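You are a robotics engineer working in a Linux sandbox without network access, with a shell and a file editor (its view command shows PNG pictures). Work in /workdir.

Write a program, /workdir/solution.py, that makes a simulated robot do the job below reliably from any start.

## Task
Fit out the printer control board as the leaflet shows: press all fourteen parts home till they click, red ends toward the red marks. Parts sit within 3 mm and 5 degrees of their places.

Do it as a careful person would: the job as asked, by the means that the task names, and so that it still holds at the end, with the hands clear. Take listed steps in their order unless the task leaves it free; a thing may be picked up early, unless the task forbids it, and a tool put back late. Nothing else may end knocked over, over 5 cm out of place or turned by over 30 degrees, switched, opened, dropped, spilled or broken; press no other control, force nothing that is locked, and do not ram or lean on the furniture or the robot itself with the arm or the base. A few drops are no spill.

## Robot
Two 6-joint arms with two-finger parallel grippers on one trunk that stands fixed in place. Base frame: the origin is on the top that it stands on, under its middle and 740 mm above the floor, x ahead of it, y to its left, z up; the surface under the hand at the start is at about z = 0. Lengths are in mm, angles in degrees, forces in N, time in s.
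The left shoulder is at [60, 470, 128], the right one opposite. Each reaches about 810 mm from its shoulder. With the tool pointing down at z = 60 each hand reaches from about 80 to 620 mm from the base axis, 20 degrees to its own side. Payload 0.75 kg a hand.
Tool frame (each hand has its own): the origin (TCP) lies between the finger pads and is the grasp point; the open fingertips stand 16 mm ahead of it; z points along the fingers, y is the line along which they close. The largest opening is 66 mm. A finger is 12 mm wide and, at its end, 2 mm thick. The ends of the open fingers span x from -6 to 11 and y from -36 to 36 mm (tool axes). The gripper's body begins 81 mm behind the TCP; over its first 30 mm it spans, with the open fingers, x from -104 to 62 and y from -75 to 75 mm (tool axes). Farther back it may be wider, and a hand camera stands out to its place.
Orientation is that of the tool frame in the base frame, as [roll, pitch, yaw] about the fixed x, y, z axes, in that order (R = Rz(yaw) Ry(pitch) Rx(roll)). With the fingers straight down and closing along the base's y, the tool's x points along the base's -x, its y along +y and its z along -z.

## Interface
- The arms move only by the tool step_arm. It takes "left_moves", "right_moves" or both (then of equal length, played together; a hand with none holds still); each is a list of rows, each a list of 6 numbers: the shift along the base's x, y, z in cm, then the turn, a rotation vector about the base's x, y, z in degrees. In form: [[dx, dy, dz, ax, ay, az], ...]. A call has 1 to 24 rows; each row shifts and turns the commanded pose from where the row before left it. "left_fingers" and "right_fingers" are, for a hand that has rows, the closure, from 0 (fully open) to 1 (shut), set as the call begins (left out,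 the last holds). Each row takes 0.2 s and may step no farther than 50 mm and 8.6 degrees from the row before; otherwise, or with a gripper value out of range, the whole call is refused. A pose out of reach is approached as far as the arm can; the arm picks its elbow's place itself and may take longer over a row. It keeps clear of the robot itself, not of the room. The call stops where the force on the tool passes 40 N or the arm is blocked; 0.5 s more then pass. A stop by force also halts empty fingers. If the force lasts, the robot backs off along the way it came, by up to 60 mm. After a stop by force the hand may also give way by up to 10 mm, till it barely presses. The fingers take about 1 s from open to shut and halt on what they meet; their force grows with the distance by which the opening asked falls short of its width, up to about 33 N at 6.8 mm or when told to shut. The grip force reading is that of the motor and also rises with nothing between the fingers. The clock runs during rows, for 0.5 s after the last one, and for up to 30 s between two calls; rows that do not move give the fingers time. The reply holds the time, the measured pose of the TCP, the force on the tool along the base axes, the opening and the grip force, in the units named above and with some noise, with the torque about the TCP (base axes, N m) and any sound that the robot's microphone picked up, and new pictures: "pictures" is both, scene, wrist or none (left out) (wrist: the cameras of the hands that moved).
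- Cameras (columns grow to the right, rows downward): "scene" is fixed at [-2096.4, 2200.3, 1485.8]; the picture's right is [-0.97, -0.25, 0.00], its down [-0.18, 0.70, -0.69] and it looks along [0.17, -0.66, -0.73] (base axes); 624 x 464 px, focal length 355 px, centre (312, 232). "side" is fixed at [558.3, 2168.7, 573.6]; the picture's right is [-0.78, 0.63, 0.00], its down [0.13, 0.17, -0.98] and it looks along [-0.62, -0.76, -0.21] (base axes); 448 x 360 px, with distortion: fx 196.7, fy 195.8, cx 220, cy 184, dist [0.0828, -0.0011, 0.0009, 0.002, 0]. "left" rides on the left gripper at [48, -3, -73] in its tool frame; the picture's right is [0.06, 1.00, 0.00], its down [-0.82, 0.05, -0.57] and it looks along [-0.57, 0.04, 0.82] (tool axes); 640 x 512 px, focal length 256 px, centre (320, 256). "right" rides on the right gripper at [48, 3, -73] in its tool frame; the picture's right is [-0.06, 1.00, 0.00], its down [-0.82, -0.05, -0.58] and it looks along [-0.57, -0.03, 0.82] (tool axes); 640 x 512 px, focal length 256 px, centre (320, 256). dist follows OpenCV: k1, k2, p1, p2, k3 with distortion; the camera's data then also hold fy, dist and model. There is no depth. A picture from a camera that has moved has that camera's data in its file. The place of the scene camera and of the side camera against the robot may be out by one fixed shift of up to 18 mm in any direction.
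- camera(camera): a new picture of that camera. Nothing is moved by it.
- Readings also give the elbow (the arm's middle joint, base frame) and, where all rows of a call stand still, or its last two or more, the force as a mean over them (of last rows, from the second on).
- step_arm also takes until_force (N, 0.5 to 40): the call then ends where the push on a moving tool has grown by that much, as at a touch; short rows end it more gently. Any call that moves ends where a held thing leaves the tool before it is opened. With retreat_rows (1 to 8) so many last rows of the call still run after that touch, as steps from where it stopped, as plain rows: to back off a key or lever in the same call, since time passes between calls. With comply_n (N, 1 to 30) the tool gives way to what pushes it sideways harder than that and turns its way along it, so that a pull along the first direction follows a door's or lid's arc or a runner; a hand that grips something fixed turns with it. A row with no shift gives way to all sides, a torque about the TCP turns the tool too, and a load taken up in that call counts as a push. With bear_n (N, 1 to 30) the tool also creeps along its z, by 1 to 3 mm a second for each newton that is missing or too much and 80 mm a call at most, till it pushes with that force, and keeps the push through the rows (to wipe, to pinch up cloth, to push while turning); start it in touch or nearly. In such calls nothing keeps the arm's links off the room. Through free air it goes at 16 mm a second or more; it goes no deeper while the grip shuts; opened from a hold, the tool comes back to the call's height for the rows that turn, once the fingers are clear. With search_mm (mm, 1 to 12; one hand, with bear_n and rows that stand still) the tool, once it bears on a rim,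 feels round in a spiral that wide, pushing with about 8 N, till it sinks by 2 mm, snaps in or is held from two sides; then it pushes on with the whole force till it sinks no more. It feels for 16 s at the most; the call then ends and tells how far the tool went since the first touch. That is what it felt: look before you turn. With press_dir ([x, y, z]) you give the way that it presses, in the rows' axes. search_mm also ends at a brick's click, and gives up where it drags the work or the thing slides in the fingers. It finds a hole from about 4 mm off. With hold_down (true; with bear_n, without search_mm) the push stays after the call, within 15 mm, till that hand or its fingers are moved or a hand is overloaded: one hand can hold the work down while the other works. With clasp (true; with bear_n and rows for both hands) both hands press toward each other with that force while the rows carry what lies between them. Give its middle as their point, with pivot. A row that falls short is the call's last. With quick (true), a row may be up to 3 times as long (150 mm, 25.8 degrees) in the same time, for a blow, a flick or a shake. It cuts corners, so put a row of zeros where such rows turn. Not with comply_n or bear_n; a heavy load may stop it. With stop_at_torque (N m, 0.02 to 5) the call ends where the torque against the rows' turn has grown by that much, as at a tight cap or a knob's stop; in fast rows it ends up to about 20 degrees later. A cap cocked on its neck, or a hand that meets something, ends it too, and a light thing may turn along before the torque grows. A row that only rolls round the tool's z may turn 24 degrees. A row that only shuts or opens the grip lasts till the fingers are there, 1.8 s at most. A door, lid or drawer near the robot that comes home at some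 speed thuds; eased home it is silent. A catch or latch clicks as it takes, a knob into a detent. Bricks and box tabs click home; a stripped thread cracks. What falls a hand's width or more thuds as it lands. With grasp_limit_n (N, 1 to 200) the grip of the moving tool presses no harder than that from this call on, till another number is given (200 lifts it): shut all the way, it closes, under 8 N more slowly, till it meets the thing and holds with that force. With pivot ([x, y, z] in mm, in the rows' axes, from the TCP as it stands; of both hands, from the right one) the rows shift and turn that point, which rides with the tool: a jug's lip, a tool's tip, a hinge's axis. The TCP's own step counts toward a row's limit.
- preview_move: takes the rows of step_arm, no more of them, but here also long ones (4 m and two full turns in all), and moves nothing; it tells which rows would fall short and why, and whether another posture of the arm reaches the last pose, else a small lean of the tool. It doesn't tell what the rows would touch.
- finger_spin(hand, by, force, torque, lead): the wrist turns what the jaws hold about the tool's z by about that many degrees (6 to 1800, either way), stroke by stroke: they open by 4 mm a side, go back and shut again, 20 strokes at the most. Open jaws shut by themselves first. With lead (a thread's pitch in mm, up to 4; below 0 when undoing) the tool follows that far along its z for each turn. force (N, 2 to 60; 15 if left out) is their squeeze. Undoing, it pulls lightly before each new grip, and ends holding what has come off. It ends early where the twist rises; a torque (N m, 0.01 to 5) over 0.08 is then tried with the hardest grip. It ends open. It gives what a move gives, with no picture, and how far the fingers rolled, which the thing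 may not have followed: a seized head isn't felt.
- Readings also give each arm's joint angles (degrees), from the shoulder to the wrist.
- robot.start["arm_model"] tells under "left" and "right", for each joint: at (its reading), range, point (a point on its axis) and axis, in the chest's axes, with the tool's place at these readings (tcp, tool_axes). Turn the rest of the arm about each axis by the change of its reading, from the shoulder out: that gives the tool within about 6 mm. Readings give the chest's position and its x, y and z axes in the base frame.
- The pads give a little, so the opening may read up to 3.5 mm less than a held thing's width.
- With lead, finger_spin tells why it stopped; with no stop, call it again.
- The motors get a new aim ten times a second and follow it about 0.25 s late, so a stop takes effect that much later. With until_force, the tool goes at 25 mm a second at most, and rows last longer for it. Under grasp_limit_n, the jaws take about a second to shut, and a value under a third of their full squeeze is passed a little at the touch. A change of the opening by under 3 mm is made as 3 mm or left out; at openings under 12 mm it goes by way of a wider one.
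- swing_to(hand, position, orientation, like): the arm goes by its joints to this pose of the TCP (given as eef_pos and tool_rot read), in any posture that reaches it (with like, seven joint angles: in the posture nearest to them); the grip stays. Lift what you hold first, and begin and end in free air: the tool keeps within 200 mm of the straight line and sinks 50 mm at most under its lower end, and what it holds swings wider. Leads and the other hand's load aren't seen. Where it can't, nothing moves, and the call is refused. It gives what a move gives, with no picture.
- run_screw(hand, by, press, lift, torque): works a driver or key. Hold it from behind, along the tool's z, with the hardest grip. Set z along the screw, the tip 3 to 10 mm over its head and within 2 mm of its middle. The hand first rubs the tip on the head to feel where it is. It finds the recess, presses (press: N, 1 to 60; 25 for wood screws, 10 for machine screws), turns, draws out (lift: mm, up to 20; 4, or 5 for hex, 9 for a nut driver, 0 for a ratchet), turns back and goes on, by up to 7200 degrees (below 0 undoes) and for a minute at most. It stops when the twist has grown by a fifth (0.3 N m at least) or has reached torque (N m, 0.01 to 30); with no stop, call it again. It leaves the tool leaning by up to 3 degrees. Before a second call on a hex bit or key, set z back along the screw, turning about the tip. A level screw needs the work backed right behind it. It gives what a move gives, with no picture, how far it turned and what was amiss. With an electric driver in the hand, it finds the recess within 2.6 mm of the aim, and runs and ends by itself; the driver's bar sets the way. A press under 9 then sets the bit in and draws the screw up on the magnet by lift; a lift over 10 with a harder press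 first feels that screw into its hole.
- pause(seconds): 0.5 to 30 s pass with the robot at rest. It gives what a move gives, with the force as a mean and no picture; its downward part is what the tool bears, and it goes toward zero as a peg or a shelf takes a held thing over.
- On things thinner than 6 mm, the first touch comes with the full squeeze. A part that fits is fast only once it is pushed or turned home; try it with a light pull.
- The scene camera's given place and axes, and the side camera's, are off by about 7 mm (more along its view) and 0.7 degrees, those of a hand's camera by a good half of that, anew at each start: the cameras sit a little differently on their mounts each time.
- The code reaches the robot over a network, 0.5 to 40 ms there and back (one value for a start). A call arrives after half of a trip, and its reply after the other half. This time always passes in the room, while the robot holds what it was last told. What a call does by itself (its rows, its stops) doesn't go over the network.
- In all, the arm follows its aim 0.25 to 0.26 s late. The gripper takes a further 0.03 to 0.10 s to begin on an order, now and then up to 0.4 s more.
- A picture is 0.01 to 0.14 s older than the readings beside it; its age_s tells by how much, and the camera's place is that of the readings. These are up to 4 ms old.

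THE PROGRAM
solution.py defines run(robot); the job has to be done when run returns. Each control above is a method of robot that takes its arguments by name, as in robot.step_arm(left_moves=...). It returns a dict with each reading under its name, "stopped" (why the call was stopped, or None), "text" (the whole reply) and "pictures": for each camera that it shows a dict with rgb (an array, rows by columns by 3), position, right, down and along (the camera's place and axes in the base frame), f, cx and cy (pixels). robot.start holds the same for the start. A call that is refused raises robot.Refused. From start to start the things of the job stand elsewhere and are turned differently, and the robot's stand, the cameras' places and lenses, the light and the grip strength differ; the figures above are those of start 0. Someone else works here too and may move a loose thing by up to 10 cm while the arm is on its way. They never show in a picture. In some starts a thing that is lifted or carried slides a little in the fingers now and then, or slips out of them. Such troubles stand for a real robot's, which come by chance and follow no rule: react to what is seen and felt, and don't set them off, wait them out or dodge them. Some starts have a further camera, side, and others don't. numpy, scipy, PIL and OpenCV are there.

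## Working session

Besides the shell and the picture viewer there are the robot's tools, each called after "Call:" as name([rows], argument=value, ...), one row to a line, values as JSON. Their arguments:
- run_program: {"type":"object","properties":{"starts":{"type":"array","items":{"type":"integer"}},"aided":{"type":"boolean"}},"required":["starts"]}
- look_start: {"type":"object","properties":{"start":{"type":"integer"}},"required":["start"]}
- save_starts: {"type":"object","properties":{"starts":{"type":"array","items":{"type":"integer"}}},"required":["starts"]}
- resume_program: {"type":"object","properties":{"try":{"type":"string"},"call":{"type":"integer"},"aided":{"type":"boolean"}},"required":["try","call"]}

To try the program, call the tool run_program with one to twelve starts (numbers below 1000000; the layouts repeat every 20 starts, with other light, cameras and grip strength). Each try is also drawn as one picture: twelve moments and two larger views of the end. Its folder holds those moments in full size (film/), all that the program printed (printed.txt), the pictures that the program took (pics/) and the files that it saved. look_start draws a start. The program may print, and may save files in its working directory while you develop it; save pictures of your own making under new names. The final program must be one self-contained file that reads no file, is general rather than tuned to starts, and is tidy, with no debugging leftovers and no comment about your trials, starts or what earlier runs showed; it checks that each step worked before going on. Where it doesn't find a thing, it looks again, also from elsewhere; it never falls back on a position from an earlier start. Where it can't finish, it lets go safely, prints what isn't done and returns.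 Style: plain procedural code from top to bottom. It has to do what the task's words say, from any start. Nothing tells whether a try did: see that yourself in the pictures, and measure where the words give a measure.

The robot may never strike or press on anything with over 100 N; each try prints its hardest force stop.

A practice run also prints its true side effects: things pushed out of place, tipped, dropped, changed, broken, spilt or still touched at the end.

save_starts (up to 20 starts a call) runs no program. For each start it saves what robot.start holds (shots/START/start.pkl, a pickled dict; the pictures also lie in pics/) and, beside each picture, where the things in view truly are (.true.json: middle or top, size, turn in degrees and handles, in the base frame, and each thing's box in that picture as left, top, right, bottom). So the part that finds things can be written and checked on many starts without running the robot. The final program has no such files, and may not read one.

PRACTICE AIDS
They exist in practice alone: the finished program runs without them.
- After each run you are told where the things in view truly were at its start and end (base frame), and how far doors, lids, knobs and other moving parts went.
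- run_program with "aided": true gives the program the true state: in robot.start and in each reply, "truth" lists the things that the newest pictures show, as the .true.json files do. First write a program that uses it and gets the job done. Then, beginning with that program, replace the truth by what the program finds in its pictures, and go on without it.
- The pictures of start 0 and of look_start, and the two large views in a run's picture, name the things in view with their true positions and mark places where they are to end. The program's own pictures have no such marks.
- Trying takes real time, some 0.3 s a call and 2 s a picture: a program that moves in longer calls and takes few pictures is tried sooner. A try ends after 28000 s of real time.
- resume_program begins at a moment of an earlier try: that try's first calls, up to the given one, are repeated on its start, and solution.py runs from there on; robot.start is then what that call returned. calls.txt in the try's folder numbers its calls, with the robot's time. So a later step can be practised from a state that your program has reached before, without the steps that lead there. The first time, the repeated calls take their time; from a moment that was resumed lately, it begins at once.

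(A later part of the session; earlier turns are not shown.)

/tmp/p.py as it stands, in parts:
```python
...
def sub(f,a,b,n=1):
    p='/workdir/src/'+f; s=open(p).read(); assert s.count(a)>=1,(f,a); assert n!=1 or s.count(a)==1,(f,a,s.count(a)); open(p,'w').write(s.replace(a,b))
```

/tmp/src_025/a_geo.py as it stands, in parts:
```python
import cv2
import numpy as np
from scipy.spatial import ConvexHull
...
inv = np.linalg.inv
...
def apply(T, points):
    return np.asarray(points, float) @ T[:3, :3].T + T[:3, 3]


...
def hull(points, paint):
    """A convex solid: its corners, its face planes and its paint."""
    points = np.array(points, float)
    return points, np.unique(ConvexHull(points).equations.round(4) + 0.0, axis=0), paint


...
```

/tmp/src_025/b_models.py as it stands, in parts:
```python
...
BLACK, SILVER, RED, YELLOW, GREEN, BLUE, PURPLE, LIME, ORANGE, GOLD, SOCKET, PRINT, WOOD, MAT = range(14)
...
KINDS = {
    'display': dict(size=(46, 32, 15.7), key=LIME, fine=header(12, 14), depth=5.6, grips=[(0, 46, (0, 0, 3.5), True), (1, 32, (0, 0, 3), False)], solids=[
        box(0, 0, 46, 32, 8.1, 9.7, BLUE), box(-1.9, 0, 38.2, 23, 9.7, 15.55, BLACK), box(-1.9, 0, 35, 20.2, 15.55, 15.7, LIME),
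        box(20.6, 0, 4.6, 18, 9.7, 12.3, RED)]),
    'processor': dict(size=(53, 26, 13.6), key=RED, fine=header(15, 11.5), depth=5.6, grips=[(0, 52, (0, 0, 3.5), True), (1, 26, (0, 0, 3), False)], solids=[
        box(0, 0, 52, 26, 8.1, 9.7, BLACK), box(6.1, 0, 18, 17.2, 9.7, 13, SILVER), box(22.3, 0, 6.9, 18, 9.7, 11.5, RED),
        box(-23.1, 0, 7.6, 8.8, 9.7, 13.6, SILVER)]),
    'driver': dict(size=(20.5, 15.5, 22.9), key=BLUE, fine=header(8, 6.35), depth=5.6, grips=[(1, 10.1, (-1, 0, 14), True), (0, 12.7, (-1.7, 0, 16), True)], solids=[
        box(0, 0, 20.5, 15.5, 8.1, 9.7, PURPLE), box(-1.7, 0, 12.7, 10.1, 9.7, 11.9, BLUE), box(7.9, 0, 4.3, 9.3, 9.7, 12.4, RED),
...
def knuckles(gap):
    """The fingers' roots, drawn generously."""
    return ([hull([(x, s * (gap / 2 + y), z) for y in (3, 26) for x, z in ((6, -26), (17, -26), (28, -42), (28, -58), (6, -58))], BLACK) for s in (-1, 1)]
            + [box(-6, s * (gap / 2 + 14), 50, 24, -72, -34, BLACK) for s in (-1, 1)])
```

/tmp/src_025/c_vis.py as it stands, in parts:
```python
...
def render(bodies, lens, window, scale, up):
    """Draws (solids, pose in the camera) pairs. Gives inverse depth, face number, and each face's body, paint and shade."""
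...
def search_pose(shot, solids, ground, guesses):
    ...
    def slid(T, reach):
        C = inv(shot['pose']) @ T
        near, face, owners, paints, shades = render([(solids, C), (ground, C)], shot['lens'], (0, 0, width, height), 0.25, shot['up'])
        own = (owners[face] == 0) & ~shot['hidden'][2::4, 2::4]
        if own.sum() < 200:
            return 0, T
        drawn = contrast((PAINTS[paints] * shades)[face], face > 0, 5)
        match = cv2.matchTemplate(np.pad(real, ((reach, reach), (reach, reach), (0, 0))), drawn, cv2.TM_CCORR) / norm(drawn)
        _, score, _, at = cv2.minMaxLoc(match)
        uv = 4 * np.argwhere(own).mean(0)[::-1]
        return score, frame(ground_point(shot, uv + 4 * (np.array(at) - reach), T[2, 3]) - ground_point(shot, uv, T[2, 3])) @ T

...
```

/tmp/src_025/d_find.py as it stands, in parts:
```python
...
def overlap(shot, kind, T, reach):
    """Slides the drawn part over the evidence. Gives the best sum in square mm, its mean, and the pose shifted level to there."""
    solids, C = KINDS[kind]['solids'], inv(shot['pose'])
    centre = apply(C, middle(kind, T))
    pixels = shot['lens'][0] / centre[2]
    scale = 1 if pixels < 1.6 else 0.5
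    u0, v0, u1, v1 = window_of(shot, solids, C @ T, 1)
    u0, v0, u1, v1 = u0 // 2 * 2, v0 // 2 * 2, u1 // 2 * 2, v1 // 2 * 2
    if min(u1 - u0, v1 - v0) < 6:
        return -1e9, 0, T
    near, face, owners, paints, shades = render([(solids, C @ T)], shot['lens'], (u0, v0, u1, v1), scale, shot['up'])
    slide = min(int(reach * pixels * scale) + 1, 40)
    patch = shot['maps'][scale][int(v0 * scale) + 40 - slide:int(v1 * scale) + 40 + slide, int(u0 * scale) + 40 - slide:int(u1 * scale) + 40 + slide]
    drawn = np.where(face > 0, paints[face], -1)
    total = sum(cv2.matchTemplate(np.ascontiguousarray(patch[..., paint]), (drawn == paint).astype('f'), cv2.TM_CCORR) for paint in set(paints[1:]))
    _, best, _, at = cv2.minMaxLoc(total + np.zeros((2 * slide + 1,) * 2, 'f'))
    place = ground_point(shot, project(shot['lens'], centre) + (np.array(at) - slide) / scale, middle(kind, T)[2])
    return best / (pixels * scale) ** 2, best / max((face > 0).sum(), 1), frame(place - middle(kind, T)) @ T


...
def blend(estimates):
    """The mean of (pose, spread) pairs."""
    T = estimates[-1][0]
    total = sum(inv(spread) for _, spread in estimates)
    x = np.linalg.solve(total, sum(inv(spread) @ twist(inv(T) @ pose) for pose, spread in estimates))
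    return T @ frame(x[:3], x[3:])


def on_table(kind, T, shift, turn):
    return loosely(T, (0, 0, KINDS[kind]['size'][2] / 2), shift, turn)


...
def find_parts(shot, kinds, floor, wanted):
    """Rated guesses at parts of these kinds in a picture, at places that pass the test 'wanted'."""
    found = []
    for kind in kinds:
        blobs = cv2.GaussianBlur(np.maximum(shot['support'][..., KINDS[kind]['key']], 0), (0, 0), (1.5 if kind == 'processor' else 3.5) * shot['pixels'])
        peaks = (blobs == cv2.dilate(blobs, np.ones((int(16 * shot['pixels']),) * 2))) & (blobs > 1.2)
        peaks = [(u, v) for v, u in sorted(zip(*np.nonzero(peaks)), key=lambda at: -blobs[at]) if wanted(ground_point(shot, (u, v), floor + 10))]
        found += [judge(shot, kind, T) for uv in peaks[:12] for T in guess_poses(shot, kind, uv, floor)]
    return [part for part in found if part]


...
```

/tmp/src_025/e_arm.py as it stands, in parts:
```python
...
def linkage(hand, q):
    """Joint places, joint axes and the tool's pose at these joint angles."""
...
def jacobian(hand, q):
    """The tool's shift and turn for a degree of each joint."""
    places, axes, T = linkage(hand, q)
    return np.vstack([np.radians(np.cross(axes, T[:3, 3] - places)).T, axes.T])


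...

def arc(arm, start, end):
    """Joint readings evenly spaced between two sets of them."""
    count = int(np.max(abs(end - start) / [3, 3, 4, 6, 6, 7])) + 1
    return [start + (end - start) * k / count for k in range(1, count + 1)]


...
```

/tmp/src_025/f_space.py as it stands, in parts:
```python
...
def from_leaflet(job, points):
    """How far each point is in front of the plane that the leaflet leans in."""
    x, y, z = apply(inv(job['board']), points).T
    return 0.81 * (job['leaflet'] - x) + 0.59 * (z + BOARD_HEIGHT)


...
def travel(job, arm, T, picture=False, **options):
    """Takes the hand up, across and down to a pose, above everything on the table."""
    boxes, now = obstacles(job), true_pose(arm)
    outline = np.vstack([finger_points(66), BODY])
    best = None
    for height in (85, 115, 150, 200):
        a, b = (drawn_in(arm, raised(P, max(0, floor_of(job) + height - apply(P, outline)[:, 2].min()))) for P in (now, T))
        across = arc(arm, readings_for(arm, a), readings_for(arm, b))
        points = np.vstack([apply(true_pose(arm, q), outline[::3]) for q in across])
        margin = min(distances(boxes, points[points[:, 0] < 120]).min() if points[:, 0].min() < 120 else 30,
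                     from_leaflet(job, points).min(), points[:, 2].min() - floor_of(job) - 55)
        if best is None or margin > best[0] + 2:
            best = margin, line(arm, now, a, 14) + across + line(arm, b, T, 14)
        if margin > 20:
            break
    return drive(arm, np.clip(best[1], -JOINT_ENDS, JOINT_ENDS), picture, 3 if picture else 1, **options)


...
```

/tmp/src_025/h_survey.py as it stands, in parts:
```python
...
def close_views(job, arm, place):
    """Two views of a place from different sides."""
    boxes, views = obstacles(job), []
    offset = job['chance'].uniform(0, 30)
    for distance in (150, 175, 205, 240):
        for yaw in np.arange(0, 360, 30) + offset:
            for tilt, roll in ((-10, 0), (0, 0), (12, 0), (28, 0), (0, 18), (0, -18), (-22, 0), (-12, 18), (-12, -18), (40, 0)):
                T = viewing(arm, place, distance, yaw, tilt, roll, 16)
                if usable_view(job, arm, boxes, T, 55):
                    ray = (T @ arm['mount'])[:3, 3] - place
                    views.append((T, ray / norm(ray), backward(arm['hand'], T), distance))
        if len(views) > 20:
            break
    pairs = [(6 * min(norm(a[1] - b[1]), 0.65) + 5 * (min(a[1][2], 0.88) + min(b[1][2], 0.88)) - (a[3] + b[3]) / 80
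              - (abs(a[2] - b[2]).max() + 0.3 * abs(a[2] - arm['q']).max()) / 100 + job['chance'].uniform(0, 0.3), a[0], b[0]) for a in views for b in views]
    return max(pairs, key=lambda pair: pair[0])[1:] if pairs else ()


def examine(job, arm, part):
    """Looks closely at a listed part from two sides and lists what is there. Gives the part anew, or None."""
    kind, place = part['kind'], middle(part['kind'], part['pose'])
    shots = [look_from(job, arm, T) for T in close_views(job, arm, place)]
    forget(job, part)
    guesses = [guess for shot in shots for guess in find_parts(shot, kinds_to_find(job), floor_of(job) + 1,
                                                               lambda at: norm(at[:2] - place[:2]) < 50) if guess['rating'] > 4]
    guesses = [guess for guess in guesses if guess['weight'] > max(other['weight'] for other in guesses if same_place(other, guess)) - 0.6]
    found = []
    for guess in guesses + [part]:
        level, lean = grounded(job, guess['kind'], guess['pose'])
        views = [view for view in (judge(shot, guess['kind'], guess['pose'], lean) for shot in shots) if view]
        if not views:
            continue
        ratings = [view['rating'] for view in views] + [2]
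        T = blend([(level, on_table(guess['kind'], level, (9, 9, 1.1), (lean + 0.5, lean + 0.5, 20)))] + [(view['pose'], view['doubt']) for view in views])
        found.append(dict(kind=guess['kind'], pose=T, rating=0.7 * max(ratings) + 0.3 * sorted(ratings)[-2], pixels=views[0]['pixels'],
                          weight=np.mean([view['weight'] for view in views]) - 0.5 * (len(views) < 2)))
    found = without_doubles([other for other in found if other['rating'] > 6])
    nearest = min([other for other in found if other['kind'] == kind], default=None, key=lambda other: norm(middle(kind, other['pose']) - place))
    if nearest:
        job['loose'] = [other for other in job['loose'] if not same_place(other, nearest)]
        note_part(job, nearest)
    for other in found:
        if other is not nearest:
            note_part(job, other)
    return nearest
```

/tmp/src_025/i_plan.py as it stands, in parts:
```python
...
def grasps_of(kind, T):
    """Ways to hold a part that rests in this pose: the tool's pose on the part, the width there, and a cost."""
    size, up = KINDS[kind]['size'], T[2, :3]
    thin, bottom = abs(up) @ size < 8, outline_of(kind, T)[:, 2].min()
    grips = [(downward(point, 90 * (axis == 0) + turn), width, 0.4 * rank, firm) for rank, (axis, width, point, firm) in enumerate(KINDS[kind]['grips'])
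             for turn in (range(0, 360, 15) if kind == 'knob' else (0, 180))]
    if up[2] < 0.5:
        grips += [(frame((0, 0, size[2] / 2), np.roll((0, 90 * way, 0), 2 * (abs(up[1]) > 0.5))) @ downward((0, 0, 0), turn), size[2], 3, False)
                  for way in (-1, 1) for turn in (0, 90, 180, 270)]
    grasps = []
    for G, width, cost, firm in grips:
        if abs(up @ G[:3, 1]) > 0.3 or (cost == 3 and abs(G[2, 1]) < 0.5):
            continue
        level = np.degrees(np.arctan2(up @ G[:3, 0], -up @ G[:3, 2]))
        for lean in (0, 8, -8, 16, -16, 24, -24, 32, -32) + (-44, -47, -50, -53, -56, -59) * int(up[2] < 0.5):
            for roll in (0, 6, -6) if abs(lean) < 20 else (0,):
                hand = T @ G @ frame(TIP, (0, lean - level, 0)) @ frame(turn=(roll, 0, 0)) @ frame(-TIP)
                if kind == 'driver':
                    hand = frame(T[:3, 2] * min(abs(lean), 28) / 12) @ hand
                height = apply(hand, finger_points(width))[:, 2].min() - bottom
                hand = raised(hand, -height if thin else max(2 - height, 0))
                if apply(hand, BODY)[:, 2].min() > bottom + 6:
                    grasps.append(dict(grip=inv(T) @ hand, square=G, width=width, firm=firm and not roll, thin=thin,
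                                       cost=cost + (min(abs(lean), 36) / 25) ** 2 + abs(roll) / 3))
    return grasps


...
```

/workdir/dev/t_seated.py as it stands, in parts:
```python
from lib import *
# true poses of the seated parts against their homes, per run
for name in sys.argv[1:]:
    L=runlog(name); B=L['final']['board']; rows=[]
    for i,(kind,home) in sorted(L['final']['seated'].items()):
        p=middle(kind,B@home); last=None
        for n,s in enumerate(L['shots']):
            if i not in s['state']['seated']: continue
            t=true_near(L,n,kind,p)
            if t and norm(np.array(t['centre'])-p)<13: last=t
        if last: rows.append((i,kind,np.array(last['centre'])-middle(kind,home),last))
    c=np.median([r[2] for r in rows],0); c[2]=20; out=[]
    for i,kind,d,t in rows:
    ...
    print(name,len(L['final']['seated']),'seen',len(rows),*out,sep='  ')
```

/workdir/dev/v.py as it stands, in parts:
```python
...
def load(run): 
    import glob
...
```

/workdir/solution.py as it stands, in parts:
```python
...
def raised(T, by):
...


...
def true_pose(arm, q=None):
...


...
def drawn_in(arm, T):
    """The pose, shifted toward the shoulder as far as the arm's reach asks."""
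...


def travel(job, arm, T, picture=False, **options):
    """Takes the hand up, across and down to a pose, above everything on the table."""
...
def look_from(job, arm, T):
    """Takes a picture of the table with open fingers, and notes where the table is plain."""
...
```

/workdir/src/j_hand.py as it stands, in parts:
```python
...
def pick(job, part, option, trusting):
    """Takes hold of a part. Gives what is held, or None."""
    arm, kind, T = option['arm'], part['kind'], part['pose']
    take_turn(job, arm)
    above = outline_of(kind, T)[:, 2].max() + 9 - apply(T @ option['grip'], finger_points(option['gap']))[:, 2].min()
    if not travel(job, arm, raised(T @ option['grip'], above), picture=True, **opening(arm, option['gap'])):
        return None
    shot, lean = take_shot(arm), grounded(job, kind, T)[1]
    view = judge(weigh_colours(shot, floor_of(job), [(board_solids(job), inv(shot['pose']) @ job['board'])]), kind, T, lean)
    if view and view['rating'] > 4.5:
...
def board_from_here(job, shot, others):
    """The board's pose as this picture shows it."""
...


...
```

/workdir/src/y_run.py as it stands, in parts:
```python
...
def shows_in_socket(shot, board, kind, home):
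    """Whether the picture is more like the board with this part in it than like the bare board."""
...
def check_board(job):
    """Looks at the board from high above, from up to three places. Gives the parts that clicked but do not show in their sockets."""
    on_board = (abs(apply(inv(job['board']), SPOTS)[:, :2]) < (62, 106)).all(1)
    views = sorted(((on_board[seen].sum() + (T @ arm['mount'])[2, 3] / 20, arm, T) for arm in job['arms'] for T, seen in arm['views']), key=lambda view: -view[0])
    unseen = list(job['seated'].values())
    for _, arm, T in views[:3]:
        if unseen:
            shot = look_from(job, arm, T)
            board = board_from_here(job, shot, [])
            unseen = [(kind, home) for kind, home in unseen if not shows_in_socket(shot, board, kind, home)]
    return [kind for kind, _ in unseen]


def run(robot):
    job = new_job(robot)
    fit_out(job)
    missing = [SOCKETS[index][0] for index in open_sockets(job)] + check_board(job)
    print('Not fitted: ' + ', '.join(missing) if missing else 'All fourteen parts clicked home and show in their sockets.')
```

```bash
cd /workdir && python3 - <<'E'
import sys; sys.path.insert(0,'/tmp')
from p import sub
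sub('y_run.py', '''        if unseen:
            shot = look_from(job, arm, T)
            board = board_from_here(job, shot, [])
            unseen = [(kind, home) for kind, home in unseen if not shows_in_socket(shot, board, kind, home)]
    return''', '''        shot = look_from(job, arm, T)
        board = board_from_here(job, shot, [])
        unseen = [(kind, home) for kind, home in unseen if not shows_in_socket(shot, board, kind, home)]
        if not unseen:
            break
    return''')
sub('y_run.py', ''' + check_board(job)
''', ''' + check_board(job)
    arm = job['active']
    travel(job, arm, drawn_in(arm, raised(true_pose(arm), 70)))
''')
sub('y_run.py', '''    views = sorted(((on_board[seen].sum() + (T @ arm['mount'])[2, 3] / 20, arm, T) for arm in job['arms'] for T, seen in arm['views']), key=lambda view: -view[0])
''', '''    views = sorted(((on_board[seen].sum() + T[2, 3] / 20, arm, T) for arm in job['arms'] for T, seen in arm['views']), key=lambda view: -view[0])
''')
sub('y_run.py', '''"""Looks at the board from high above, from up to three places. Gives the parts that clicked but do not show in their sockets."""''', '''"""Looks down on the board from up to three places. Gives the parts that clicked but do not show in their sockets."""''')
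sub('j_hand.py', '''    """Takes hold of a part. Gives what is held, or None."""''', '''    """Takes hold of a part; fingers that catch on an edge under a thin part are eased over it. Gives what is held, or None."""''')
E
./mk; python3 -m pyflakes solution.py 2>&1 | head; python3 - <<'E'
import re,ast
s=open('/workdir/solution.py').read()
t=ast.parse(s)
names=[n.name for n in t.body if isinstance(n,ast.FunctionDef)]+[x.id for n in t.body if isinstance(n,ast.Assign) for tg in n.targets for x in ast.walk(tg) if isinstance(x,ast.Name)]
print([n for n in names if len(re.findall(r'\b'+n+r'\b',s))<2])
for n in ast.walk(t):
    if isinstance(n,ast.FunctionDef):
        used={x.id for x in ast.walk(n) if isinstance(x,ast.Name) and isinstance(x.ctx,ast.Load)}
        un=[a.arg for a in n.args.args if a.arg not in used]+sorted({x.id for x in ast.walk(n) if isinstance(x,ast.Name) and isinstance(x.ctx,ast.Store) and x.id not in used and x.id!='_'})
        if un: print(n.name,un)
print(max(len(l) for l in s.split('\n')), sum(len(l)>150 for l in s.split('\n')))
print([l for l in s.split('\n') if re.search(r'truth|open\(|pickle|start \d|trial|debug',l)])
E
```

```text
1673 solution.py
python3.13: No module named pyflakes
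[]
search_pose ['near']
overlap ['near', 'owners', 'shades']
weights ['T']
arc ['arm']
from_leaflet ['y']
slid ['near']
165 8
[]
```

```bash
cd /workdir && python3 - <<'E'
import sys; sys.path.insert(0,'/tmp')
from p import sub
sub('c_vis.py', "near, face, owners, paints, shades = render([(solids, C), (ground, C)]", "_, face, owners, paints, shades = render([(solids, C), (ground, C)]")
sub('d_find.py', "near, face, owners, paints, shades = render([(solids, C @ T)]", "_, face, _, paints, _ = render([(solids, C @ T)]")
sub('e_arm.py', """    places, axes, T = linkage(hand, q)
    masses""", """    places, axes, _ = linkage(hand, q)
    masses""")
sub('e_arm.py', "def arc(arm, start, end):", "def arc(start, end):")
sub('f_space.py', "across = arc(arm, readings_for", "across = arc(readings_for")
sub('f_space.py', "x, y, z = apply(inv(job['board']), points).T", "x, _, z = apply(inv(job['board']), points).T")
sub('a_geo.py', "import cv2\n", '''"""Fits out the printer control board.

The hand cameras find the board and measure the soft arms against it. Then each part is found on the table by matching
a model of it, taken up, watched in the hand, set over its socket and pressed till it clicks.
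"""
import cv2
''')
E
grep -n "arc(" src/*.py dev/z_log.py; awk 'length>150 {print FILENAME": "FNR": "length}' src/*.py
```

```text
src/e_arm.py:190:def arc(start, end):
src/f_space.py:120:        across = arc(readings_for(arm, a), readings_for(arm, b))
src/b_models.py: 25: 154
src/b_models.py: 28: 157
src/b_models.py: 31: 165
src/b_models.py: 89: 154
src/d_find.py: 157: 153
src/h_survey.py: 117: 157
src/h_survey.py: 136: 155
src/i_plan.py: 16: 152
```

```bash
cd /workdir && python3 - <<'E'
import sys; sys.path.insert(0,'/tmp')
from p import sub
sub('b_models.py', "depth=5.6, grips=[(0, 46, (0, 0, 3.5), True), (1, 32, (0, 0, 3), False)], solids=[", "depth=5.6,\n                    grips=[(0, 46, (0, 0, 3.5), True), (1, 32, (0, 0, 3), False)], solids=[")
sub('b_models.py', "depth=5.6, grips=[(0, 52, (0, 0, 3.5), True), (1, 26, (0, 0, 3), False)], solids=[", "depth=5.6,\n                      grips=[(0, 52, (0, 0, 3.5), True), (1, 26, (0, 0, 3), False)], solids=[")
sub('b_models.py', "depth=5.6, grips=[(1, 10.1, (-1, 0, 14), True), (0, 12.7, (-1.7, 0, 16), True)], solids=[", "depth=5.6,\n                   grips=[(1, 10.1, (-1, 0, 14), True), (0, 12.7, (-1.7, 0, 16), True)], solids=[")
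sub('b_models.py', "    return ([hull([(x, s * (gap / 2 + y), z) for y in (3, 26) for x, z in ((6, -26), (17, -26), (28, -42), (28, -58), (6, -58))], BLACK) for s in (-1, 1)]", "    profile = (6, -26), (17, -26), (28, -42), (28, -58), (6, -58)\n    return ([hull([(x, s * (gap / 2 + y), z) for y in (3, 26) for x, z in profile], BLACK) for s in (-1, 1)]")
sub('d_find.py', "        blobs = cv2.GaussianBlur(np.maximum(shot['support'][..., KINDS[kind]['key']], 0), (0, 0), (1.5 if kind == 'processor' else 3.5) * shot['pixels'])", "        evidence = np.maximum(shot['support'][..., KINDS[kind]['key']], 0)\n        blobs = cv2.GaussianBlur(evidence, (0, 0), (1.5 if kind == 'processor' else 3.5) * shot['pixels'])")
sub('h_survey.py', "+ job['chance'].uniform(0, 0.3), a[0], b[0]) for a in views for b in views]", "+ job['chance'].uniform(0, 0.3), a[0], b[0])\n             for a in views for b in views]")
sub('h_survey.py', "        T = blend([(level, on_table(guess['kind'], level, (9, 9, 1.1), (lean + 0.5, lean + 0.5, 20)))] + [(view['pose'], view['doubt']) for view in views])", "        T = blend([(level, on_table(guess['kind'], level, (9, 9, 1.1), (lean + 0.5, lean + 0.5, 20)))]\n                  + [(view['pose'], view['doubt']) for view in views])")
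sub('i_plan.py', "0.4 * rank, firm) for rank, (axis, width, point, firm) in enumerate(KINDS[kind]['grips'])", "0.4 * rank, firm)\n             for rank, (axis, width, point, firm) in enumerate(KINDS[kind]['grips'])")
E
./mk dev/z_log.py
```

```text
1785 solution.py
```

Call:
run_program(starts=[90,91,92,93], aided=true)

```text
start 90: the program ran to its end; ended at 1166 s after 361 calls; force stops 0; side effects: none; picture: runs/027_start90/film.png
truly, at the start (base frame, mm): stepper driver middle [296.0, 223.0, 14.0], turned -79.0 degrees; stepper driver middle [462.0, 175.0, 14.0], turned -78.0 degrees; stepper driver middle [417.0, 294.0, 14.0], turned 90.0 degrees; stepper driver middle [435.0, 22.0, 14.0], turned 10.0 degrees; plug-in relay middle [259.0, 284.0, 17.0], turned 172.0 degrees; yellow fuse middle [248.0, -202.0, 4.0], turned -123.0 degrees; plug-in relay middle [432.0, -24.0, 17.0], turned -67.0 degrees; terminal block middle [235.0, 105.0, 14.0], turned 53.0 degrees; terminal block middle [397.0, -256.0, 12.0], turned -25.0 degrees; display module middle [378.0, 197.0, 10.0], turned -179.0 degrees; scrap tray middle [350.0, 383.0, 13.0], turned -90.0 degrees; leaflet middle [605.0, 51.0, 133.0], turned -89.0 degrees; new gear middle [215.0, 453.0, 9.0], turned -90.0 degrees; worn gear middle [405.0, 538.0, 9.0], turned -90.0 degrees
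truly, at the end (base frame, mm): stepper driver middle [379.0, 47.0, 34.0], turned -90.0 degrees; stepper driver middle [379.0, 85.0, 34.0], turned -90.0 degrees; stepper driver middle [379.0, 9.0, 34.0], turned -90.0 degrees; stepper driver middle [379.0, 123.0, 34.0], turned -90.0 degrees; red fuse middle [341.0, 128.0, 31.0], turned 91.0 degrees; plug-in relay middle [303.0, 89.0, 37.0], turned 90.0 degrees; yellow fuse middle [307.0, 128.0, 31.0], turned -91.0 degrees; plug-in relay middle [335.0, 90.0, 37.0], turned -89.0 degrees; terminal block middle [347.0, -36.0, 33.0], turned -90.0 degrees; terminal block middle [309.0, -36.0, 33.0], turned 90.0 degrees; terminal block middle [385.0, -36.0, 33.0], turned -90.0 degrees; processor module middle [343.0, 22.0, 29.0], turned -90.0 degrees; display module middle [303.0, 39.0, 29.0], turned -90.0 degrees; menu knob middle [303.0, -4.0, 37.0], turned 65.0 degrees; new gear middle [215.0, 453.0, 9.0], turned -90.0 degrees; scrap tray middle [350.0, 383.0, 13.0], turned -90.0 degrees
All fourteen parts clicked home and show in their sockets.
|6 stage |9 unfit
cpu 227 pics 109 seated 14

start 91: the program ran to its end; ended at 1124 s after 327 calls; force stops 0; side effects: none; picture: runs/027_start91/film.png
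truly, at the start (base frame, mm): stepper driver middle [435.0, -64.0, 14.0], turned 142.0 degrees; stepper driver middle [444.0, 358.0, 14.0], turned -51.0 degrees; stepper driver middle [170.0, -83.0, 12.0], turned -178.0 degrees; stepper driver middle [481.0, 173.0, 14.0], turned -56.0 degrees; red fuse middle [482.0, 121.0, 5.0], turned -53.0 degrees; yellow fuse middle [215.0, 237.0, 5.0], turned -19.0 degrees; plug-in relay middle [244.0, -12.0, 17.0], turned -175.0 degrees; terminal block middle [438.0, -238.0, 12.0], turned -13.0 degrees; terminal block middle [328.0, -81.0, 14.0], turned 65.0 degrees; terminal block middle [404.0, 215.0, 14.0], turned 65.0 degrees; processor module middle [335.0, 224.0, 9.0], turned -16.0 degrees; display module middle [139.0, -151.0, 8.0], turned 174.0 degrees; menu knob middle [464.0, 13.0, 10.0], turned -37.0 degrees; scrap tray middle [350.0, 383.0, 13.0], turned -90.0 degrees; leaflet middle [619.0, 48.0, 133.0], turned -90.0 degrees; new gear middle [215.0, 452.0, 9.0], turned -90.0 degrees
truly, at the end (base frame, mm): stepper driver middle [379.0, 47.0, 34.0], turned -90.0 degrees; stepper driver middle [379.0, 84.0, 34.0], turned -90.0 degrees; stepper driver middle [379.0, 8.0, 34.0], turned -90.0 degrees; stepper driver middle [379.0, 122.0, 34.0], turned -90.0 degrees; red fuse middle [341.0, 127.0, 31.0], turned -90.0 degrees; plug-in relay middle [335.0, 90.0, 37.0], turned -90.0 degrees; yellow fuse middle [307.0, 127.0, 31.0], turned -89.0 degrees; plug-in relay middle [303.0, 90.0, 37.0], turned -90.0 degrees; terminal block middle [385.0, -37.0, 33.0], turned -90.0 degrees; terminal block middle [309.0, -37.0, 33.0], turned 90.0 degrees; terminal block middle [347.0, -36.0, 33.0], turned 90.0 degrees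; processor module middle [343.0, 21.0, 28.0], turned -90.0 degrees; display module middle [303.0, 40.0, 29.0], turned -90.0 degrees; menu knob middle [303.0, -5.0, 37.0], turned -36.0 degrees; leaflet middle [619.0, 48.0, 133.0], turned -90.0 degrees; scrap tray middle [350.0, 383.0, 13.0], turned -90.0 degrees
All fourteen parts clicked home and show in their sockets.
|0 slid4 unfit slid4 |2 slid2 |6 unfit stage unfit |7 stage
cpu 223 pics 110 seated 14

start 92: the program ran to its end; ended at 1228 s after 368 calls; force stops 0; side effects: none; picture: runs/027_start92/film.png
truly, at the start (base frame, mm): stepper driver middle [354.0, -75.0, 14.0], turned 90.0 degrees; stepper driver middle [301.0, 192.0, 14.0], turned 7.0 degrees; stepper driver middle [259.0, 297.0, 14.0], turned 61.0 degrees; stepper driver middle [461.0, 179.0, 14.0], turned 117.0 degrees; red fuse middle [306.0, -237.0, 3.0], turned 96.0 degrees; plug-in relay middle [256.0, -68.0, 17.0], turned -156.0 degrees; yellow fuse middle [161.0, -22.0, 3.0], turned -49.0 degrees; plug-in relay middle [378.0, 185.0, 17.0], turned -96.0 degrees; terminal block middle [144.0, 142.0, 12.0], turned -140.0 degrees; terminal block middle [213.0, -215.0, 12.0], turned 14.0 degrees; terminal block middle [198.0, 122.0, 14.0], turned 71.0 degrees; processor module middle [191.0, 296.0, 9.0], turned 152.0 degrees; display module middle [70.0, -90.0, 8.0], turned -114.0 degrees; menu knob middle [169.0, -93.0, 8.0], turned -63.0 degrees; leaflet middle [605.0, 10.0, 133.0], turned -91.0 degrees; scrap tray middle [350.0, 383.0, 13.0], turned -90.0 degrees
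truly, at the end (base frame, mm): stepper driver middle [379.0, 8.0, 34.0], turned -90.0 degrees; stepper driver middle [379.0, 85.0, 34.0], turned -90.0 degrees; stepper driver middle [379.0, 47.0, 34.0], turned -90.0 degrees; stepper driver middle [379.0, 123.0, 34.0], turned -90.0 degrees; red fuse middle [341.0, 128.0, 31.0], turned -90.0 degrees; plug-in relay middle [303.0, 90.0, 37.0], turned -90.0 degrees; yellow fuse middle [307.0, 127.0, 31.0], turned -90.0 degrees; plug-in relay middle [335.0, 90.0, 37.0], turned -90.0 degrees; terminal block middle [347.0, -36.0, 33.0], turned -91.0 degrees; terminal block middle [385.0, -36.0, 33.0], turned -90.0 degrees; terminal block middle [309.0, -36.0, 33.0], turned 90.0 degrees; processor module middle [343.0, 21.0, 28.0], turned -90.0 degrees; display module middle [303.0, 40.0, 30.0], turned -90.0 degrees; menu knob middle [303.0, -4.0, 37.0], turned -62.0 degrees; new gear middle [215.0, 452.0, 9.0], turned -90.0 degrees; scrap tray middle [350.0, 383.0, 13.0], turned -90.0 degrees
All fourteen parts clicked home and show in their sockets.
|5 unfit |6 stage nopick |7 stage
cpu 246 pics 115 seated 14

start 93: the program ran to its end; ended at 1232 s after 365 calls; force stops 1, the hardest at 40 N; side effects: none; picture: runs/027_start93/film.png
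truly, at the start (base frame, mm): stepper driver middle [199.0, -80.0, 14.0], turned 49.0 degrees; stepper driver middle [433.0, -87.0, 14.0], turned -128.0 degrees; stepper driver middle [205.0, 22.0, 14.0], turned -35.0 degrees; stepper driver middle [459.0, 169.0, 14.0], turned -19.0 degrees; red fuse middle [231.0, -251.0, 5.0], turned -35.0 degrees; plug-in relay middle [338.0, -286.0, 13.0], turned -146.0 degrees; yellow fuse middle [483.0, -135.0, 5.0], turned -152.0 degrees; plug-in relay middle [476.0, 80.0, 17.0], turned 92.0 degrees; terminal block middle [169.0, -216.0, 12.0], turned 176.0 degrees; terminal block middle [336.0, -419.0, 7.0], turned 155.0 degrees; processor module middle [449.0, -15.0, 9.0], turned 26.0 degrees; display module middle [374.0, -11.0, 10.0], turned 172.0 degrees; menu knob middle [250.0, 18.0, 10.0], turned 25.0 degrees; scrap tray middle [350.0, 183.0, 13.0], turned -90.0 degrees; new gear middle [215.0, 253.0, 9.0], turned -90.0 degrees; worn gear middle [405.0, 338.0, 9.0], turned -90.0 degrees
truly, at the end (base frame, mm): stepper driver middle [379.0, -153.0, 34.0], turned -90.0 degrees; stepper driver middle [379.0, -191.0, 34.0], turned -90.0 degrees; stepper driver middle [379.0, -115.0, 34.0], turned -89.0 degrees; stepper driver middle [379.0, -77.0, 34.0], turned -90.0 degrees; red fuse middle [341.0, -72.0, 31.0], turned 90.0 degrees; plug-in relay middle [303.0, -111.0, 37.0], turned 92.0 degrees; yellow fuse middle [307.0, -73.0, 31.0], turned 91.0 degrees; plug-in relay middle [335.0, -111.0, 37.0], turned 90.0 degrees; terminal block middle [309.0, -236.0, 33.0], turned 90.0 degrees; terminal block middle [347.0, -236.0, 33.0], turned 90.0 degrees; terminal block middle [385.0, -236.0, 33.0], turned 90.0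 degrees; processor module middle [343.0, -178.0, 29.0], turned -91.0 degrees; display module middle [303.0, -160.0, 29.0], turned -90.0 degrees; menu knob middle [303.0, -204.0, 37.0], turned 26.0 degrees; cooling fan middle [380.0, 488.0, 7.0], turned -90.0 degrees; leaflet middle [624.0, -154.0, 133.0], turned -90.0 degrees
All fourteen parts clicked home and show in their sockets.
|3 noclick |6 stage |7 unfit unfit back unfit stage |8 noclick
cpu 238 pics 116 seated 14
```

```bash
cd /workdir && grep -n -E "^\[[0-9/]+\]     |press False|BACK" runs/027_start93/trace.txt | cut -c1-260; ./py dev/t_seated.py $(cd runs; ls -d 027_start*); python3 - <<'E'
import pickle,numpy as np
for s in (90,91,92,93):
    L=pickle.load(open(f'/workdir/runs/027_start{s}/log.pkl','rb')); r=L['plays'][-1]['reply']
    print(s,r['left_eef_pos'],r['right_eef_pos'],r['left_tool_rot'],r['right_tool_rot'])
    for p in L['plays']:
        st=p['reply']['stopped'] or ''
        if '40' in st and 'force' in st: print('  ',p['call'],{k:v for k,v in p['args'].items() if 'moves' not in k},st[:300])
E
```

```text
24:[128/45]   press False 3 [ 0.5  0.1  3.1 -0.1 -0.2  0.3] [ 0.  -0.2  1.   1.  -1.6  0.8] 8.8 [-2.  -1.9  2.1]
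54:[207/71]   BACK
70:[263/87]     [] stopped in row 6 (left hand): the force on the tool passed its limit at 40 N (the readings are from after the stop); the commanded pose is now the measured one
71:[263/87]   press False 3 [-0.8  0.   8.2 -0.2  0.4  0.3] [-1.4 -1.1  7.  -0.7  2.5  0.2] 15.0 [ 1.1 -1.1  1. ]
027_start90  14  seen  14  0 display [ 0. -1. -2.] yaw 0.0 tilt 1
027_start91  14  seen  14  0 display [ 0.  1. -2.] yaw 0.0 tilt 1
027_start92  14  seen  14  1 processor [ 0. -1. -2.] yaw 0.0 tilt 2
027_start93  14  seen  14
90 [214.6, 399.6, 234.7] [276.9, 1.6, 240.2] [-179.2, -0.3, 179.4] [-179.3, -10.0, -0.4]
91 [305.3, -6.7, 242.1] [219.2, -400.3, 236.1] [179.5, 17.5, 177.0] [-179.7, -0.1, 179.7]
92 [220.5, 398.6, 237.9] [282.6, 5.7, 229.2] [179.4, 0.2, -178.7] [-179.4, -11.6, -1.4]
93 [221.0, 405.4, 237.7] [350.0, -123.4, 245.6] [177.5, 0.6, -178.5] [-178.8, -0.9, 87.8]
   263 {'press_dir': [-0.02000584280368985, 0.06768516354517977, -0.9975061327578775], 'bear_n': 24, 'search_mm': 3, 'pictures': 'none'} stopped in row 6 (left hand): the force on the tool passed its limit at 40 N (the readings are from after the stop); the commanded pose is now the measured one
```

```bash
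cd /workdir && ./mk && cp solution.py /tmp/solution_final_a.py && tail -45 solution.py
```

```text
1686 solution.py
    measure_leaflet(job)
    for arm in job['arms']:
        arm['views'] = survey_views(job, arm)
    survey(job, lambda: False, 60)
    for _ in range(2):
        for index in open_sockets(job):
            fill_socket(job, index)
        job['looked'][:] = 0


def shows_in_socket(shot, board, kind, home):
    """Whether the picture is more like the board with this part in it than like the bare board."""
    C, solids = inv(shot['pose']) @ board, moved(KINDS[kind]['solids'], home)
    window = u0, v0, u1, v1 = window_of(shot, solids, C, 3)
    if in_sight(shot, apply(board, corners_of(solids))) < 0.6:
        return False
    likeness = []
    for body in (BOARD + solids, BOARD):
        _, face, _, paints, shades = render([(body, C)], shot['lens'], window, 1, shot['up'])
        drawn = cv2.GaussianBlur((PAINTS[paints] * shades)[face], (0, 0), 1)
        likeness.append(np.corrcoef(np.log(drawn + 25).ravel(), np.log(shot['rgb'][v0:v1, u0:u1] + 25).ravel())[0, 1])
    return likeness[0] > likeness[1]


def check_board(job):
    """Looks down on the board from up to three places. Gives the parts that clicked but do not show in their sockets."""
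    on_board = (abs(apply(inv(job['board']), SPOTS)[:, :2]) < (62, 106)).all(1)
    views = sorted(((on_board[seen].sum() + T[2, 3] / 20, arm, T) for arm in job['arms'] for T, seen in arm['views']), key=lambda view: -view[0])
    unseen = list(job['seated'].values())
    for _, arm, T in views[:3]:
        shot = look_from(job, arm, T)
        board = board_from_here(job, shot, [])
        unseen = [(kind, home) for kind, home in unseen if not shows_in_socket(shot, board, kind, home)]
        if not unseen:
            break
    return [kind for kind, _ in unseen]


def run(robot):
    job = new_job(robot)
    fit_out(job)
    missing = [SOCKETS[index][0] for index in open_sockets(job)] + check_board(job)
    arm = job['active']
    travel(job, arm, drawn_in(arm, raised(true_pose(arm), 70)))
    print('Not fitted: ' + ', '.join(missing) if missing else 'All fourteen parts clicked home and show in their sockets.')
```

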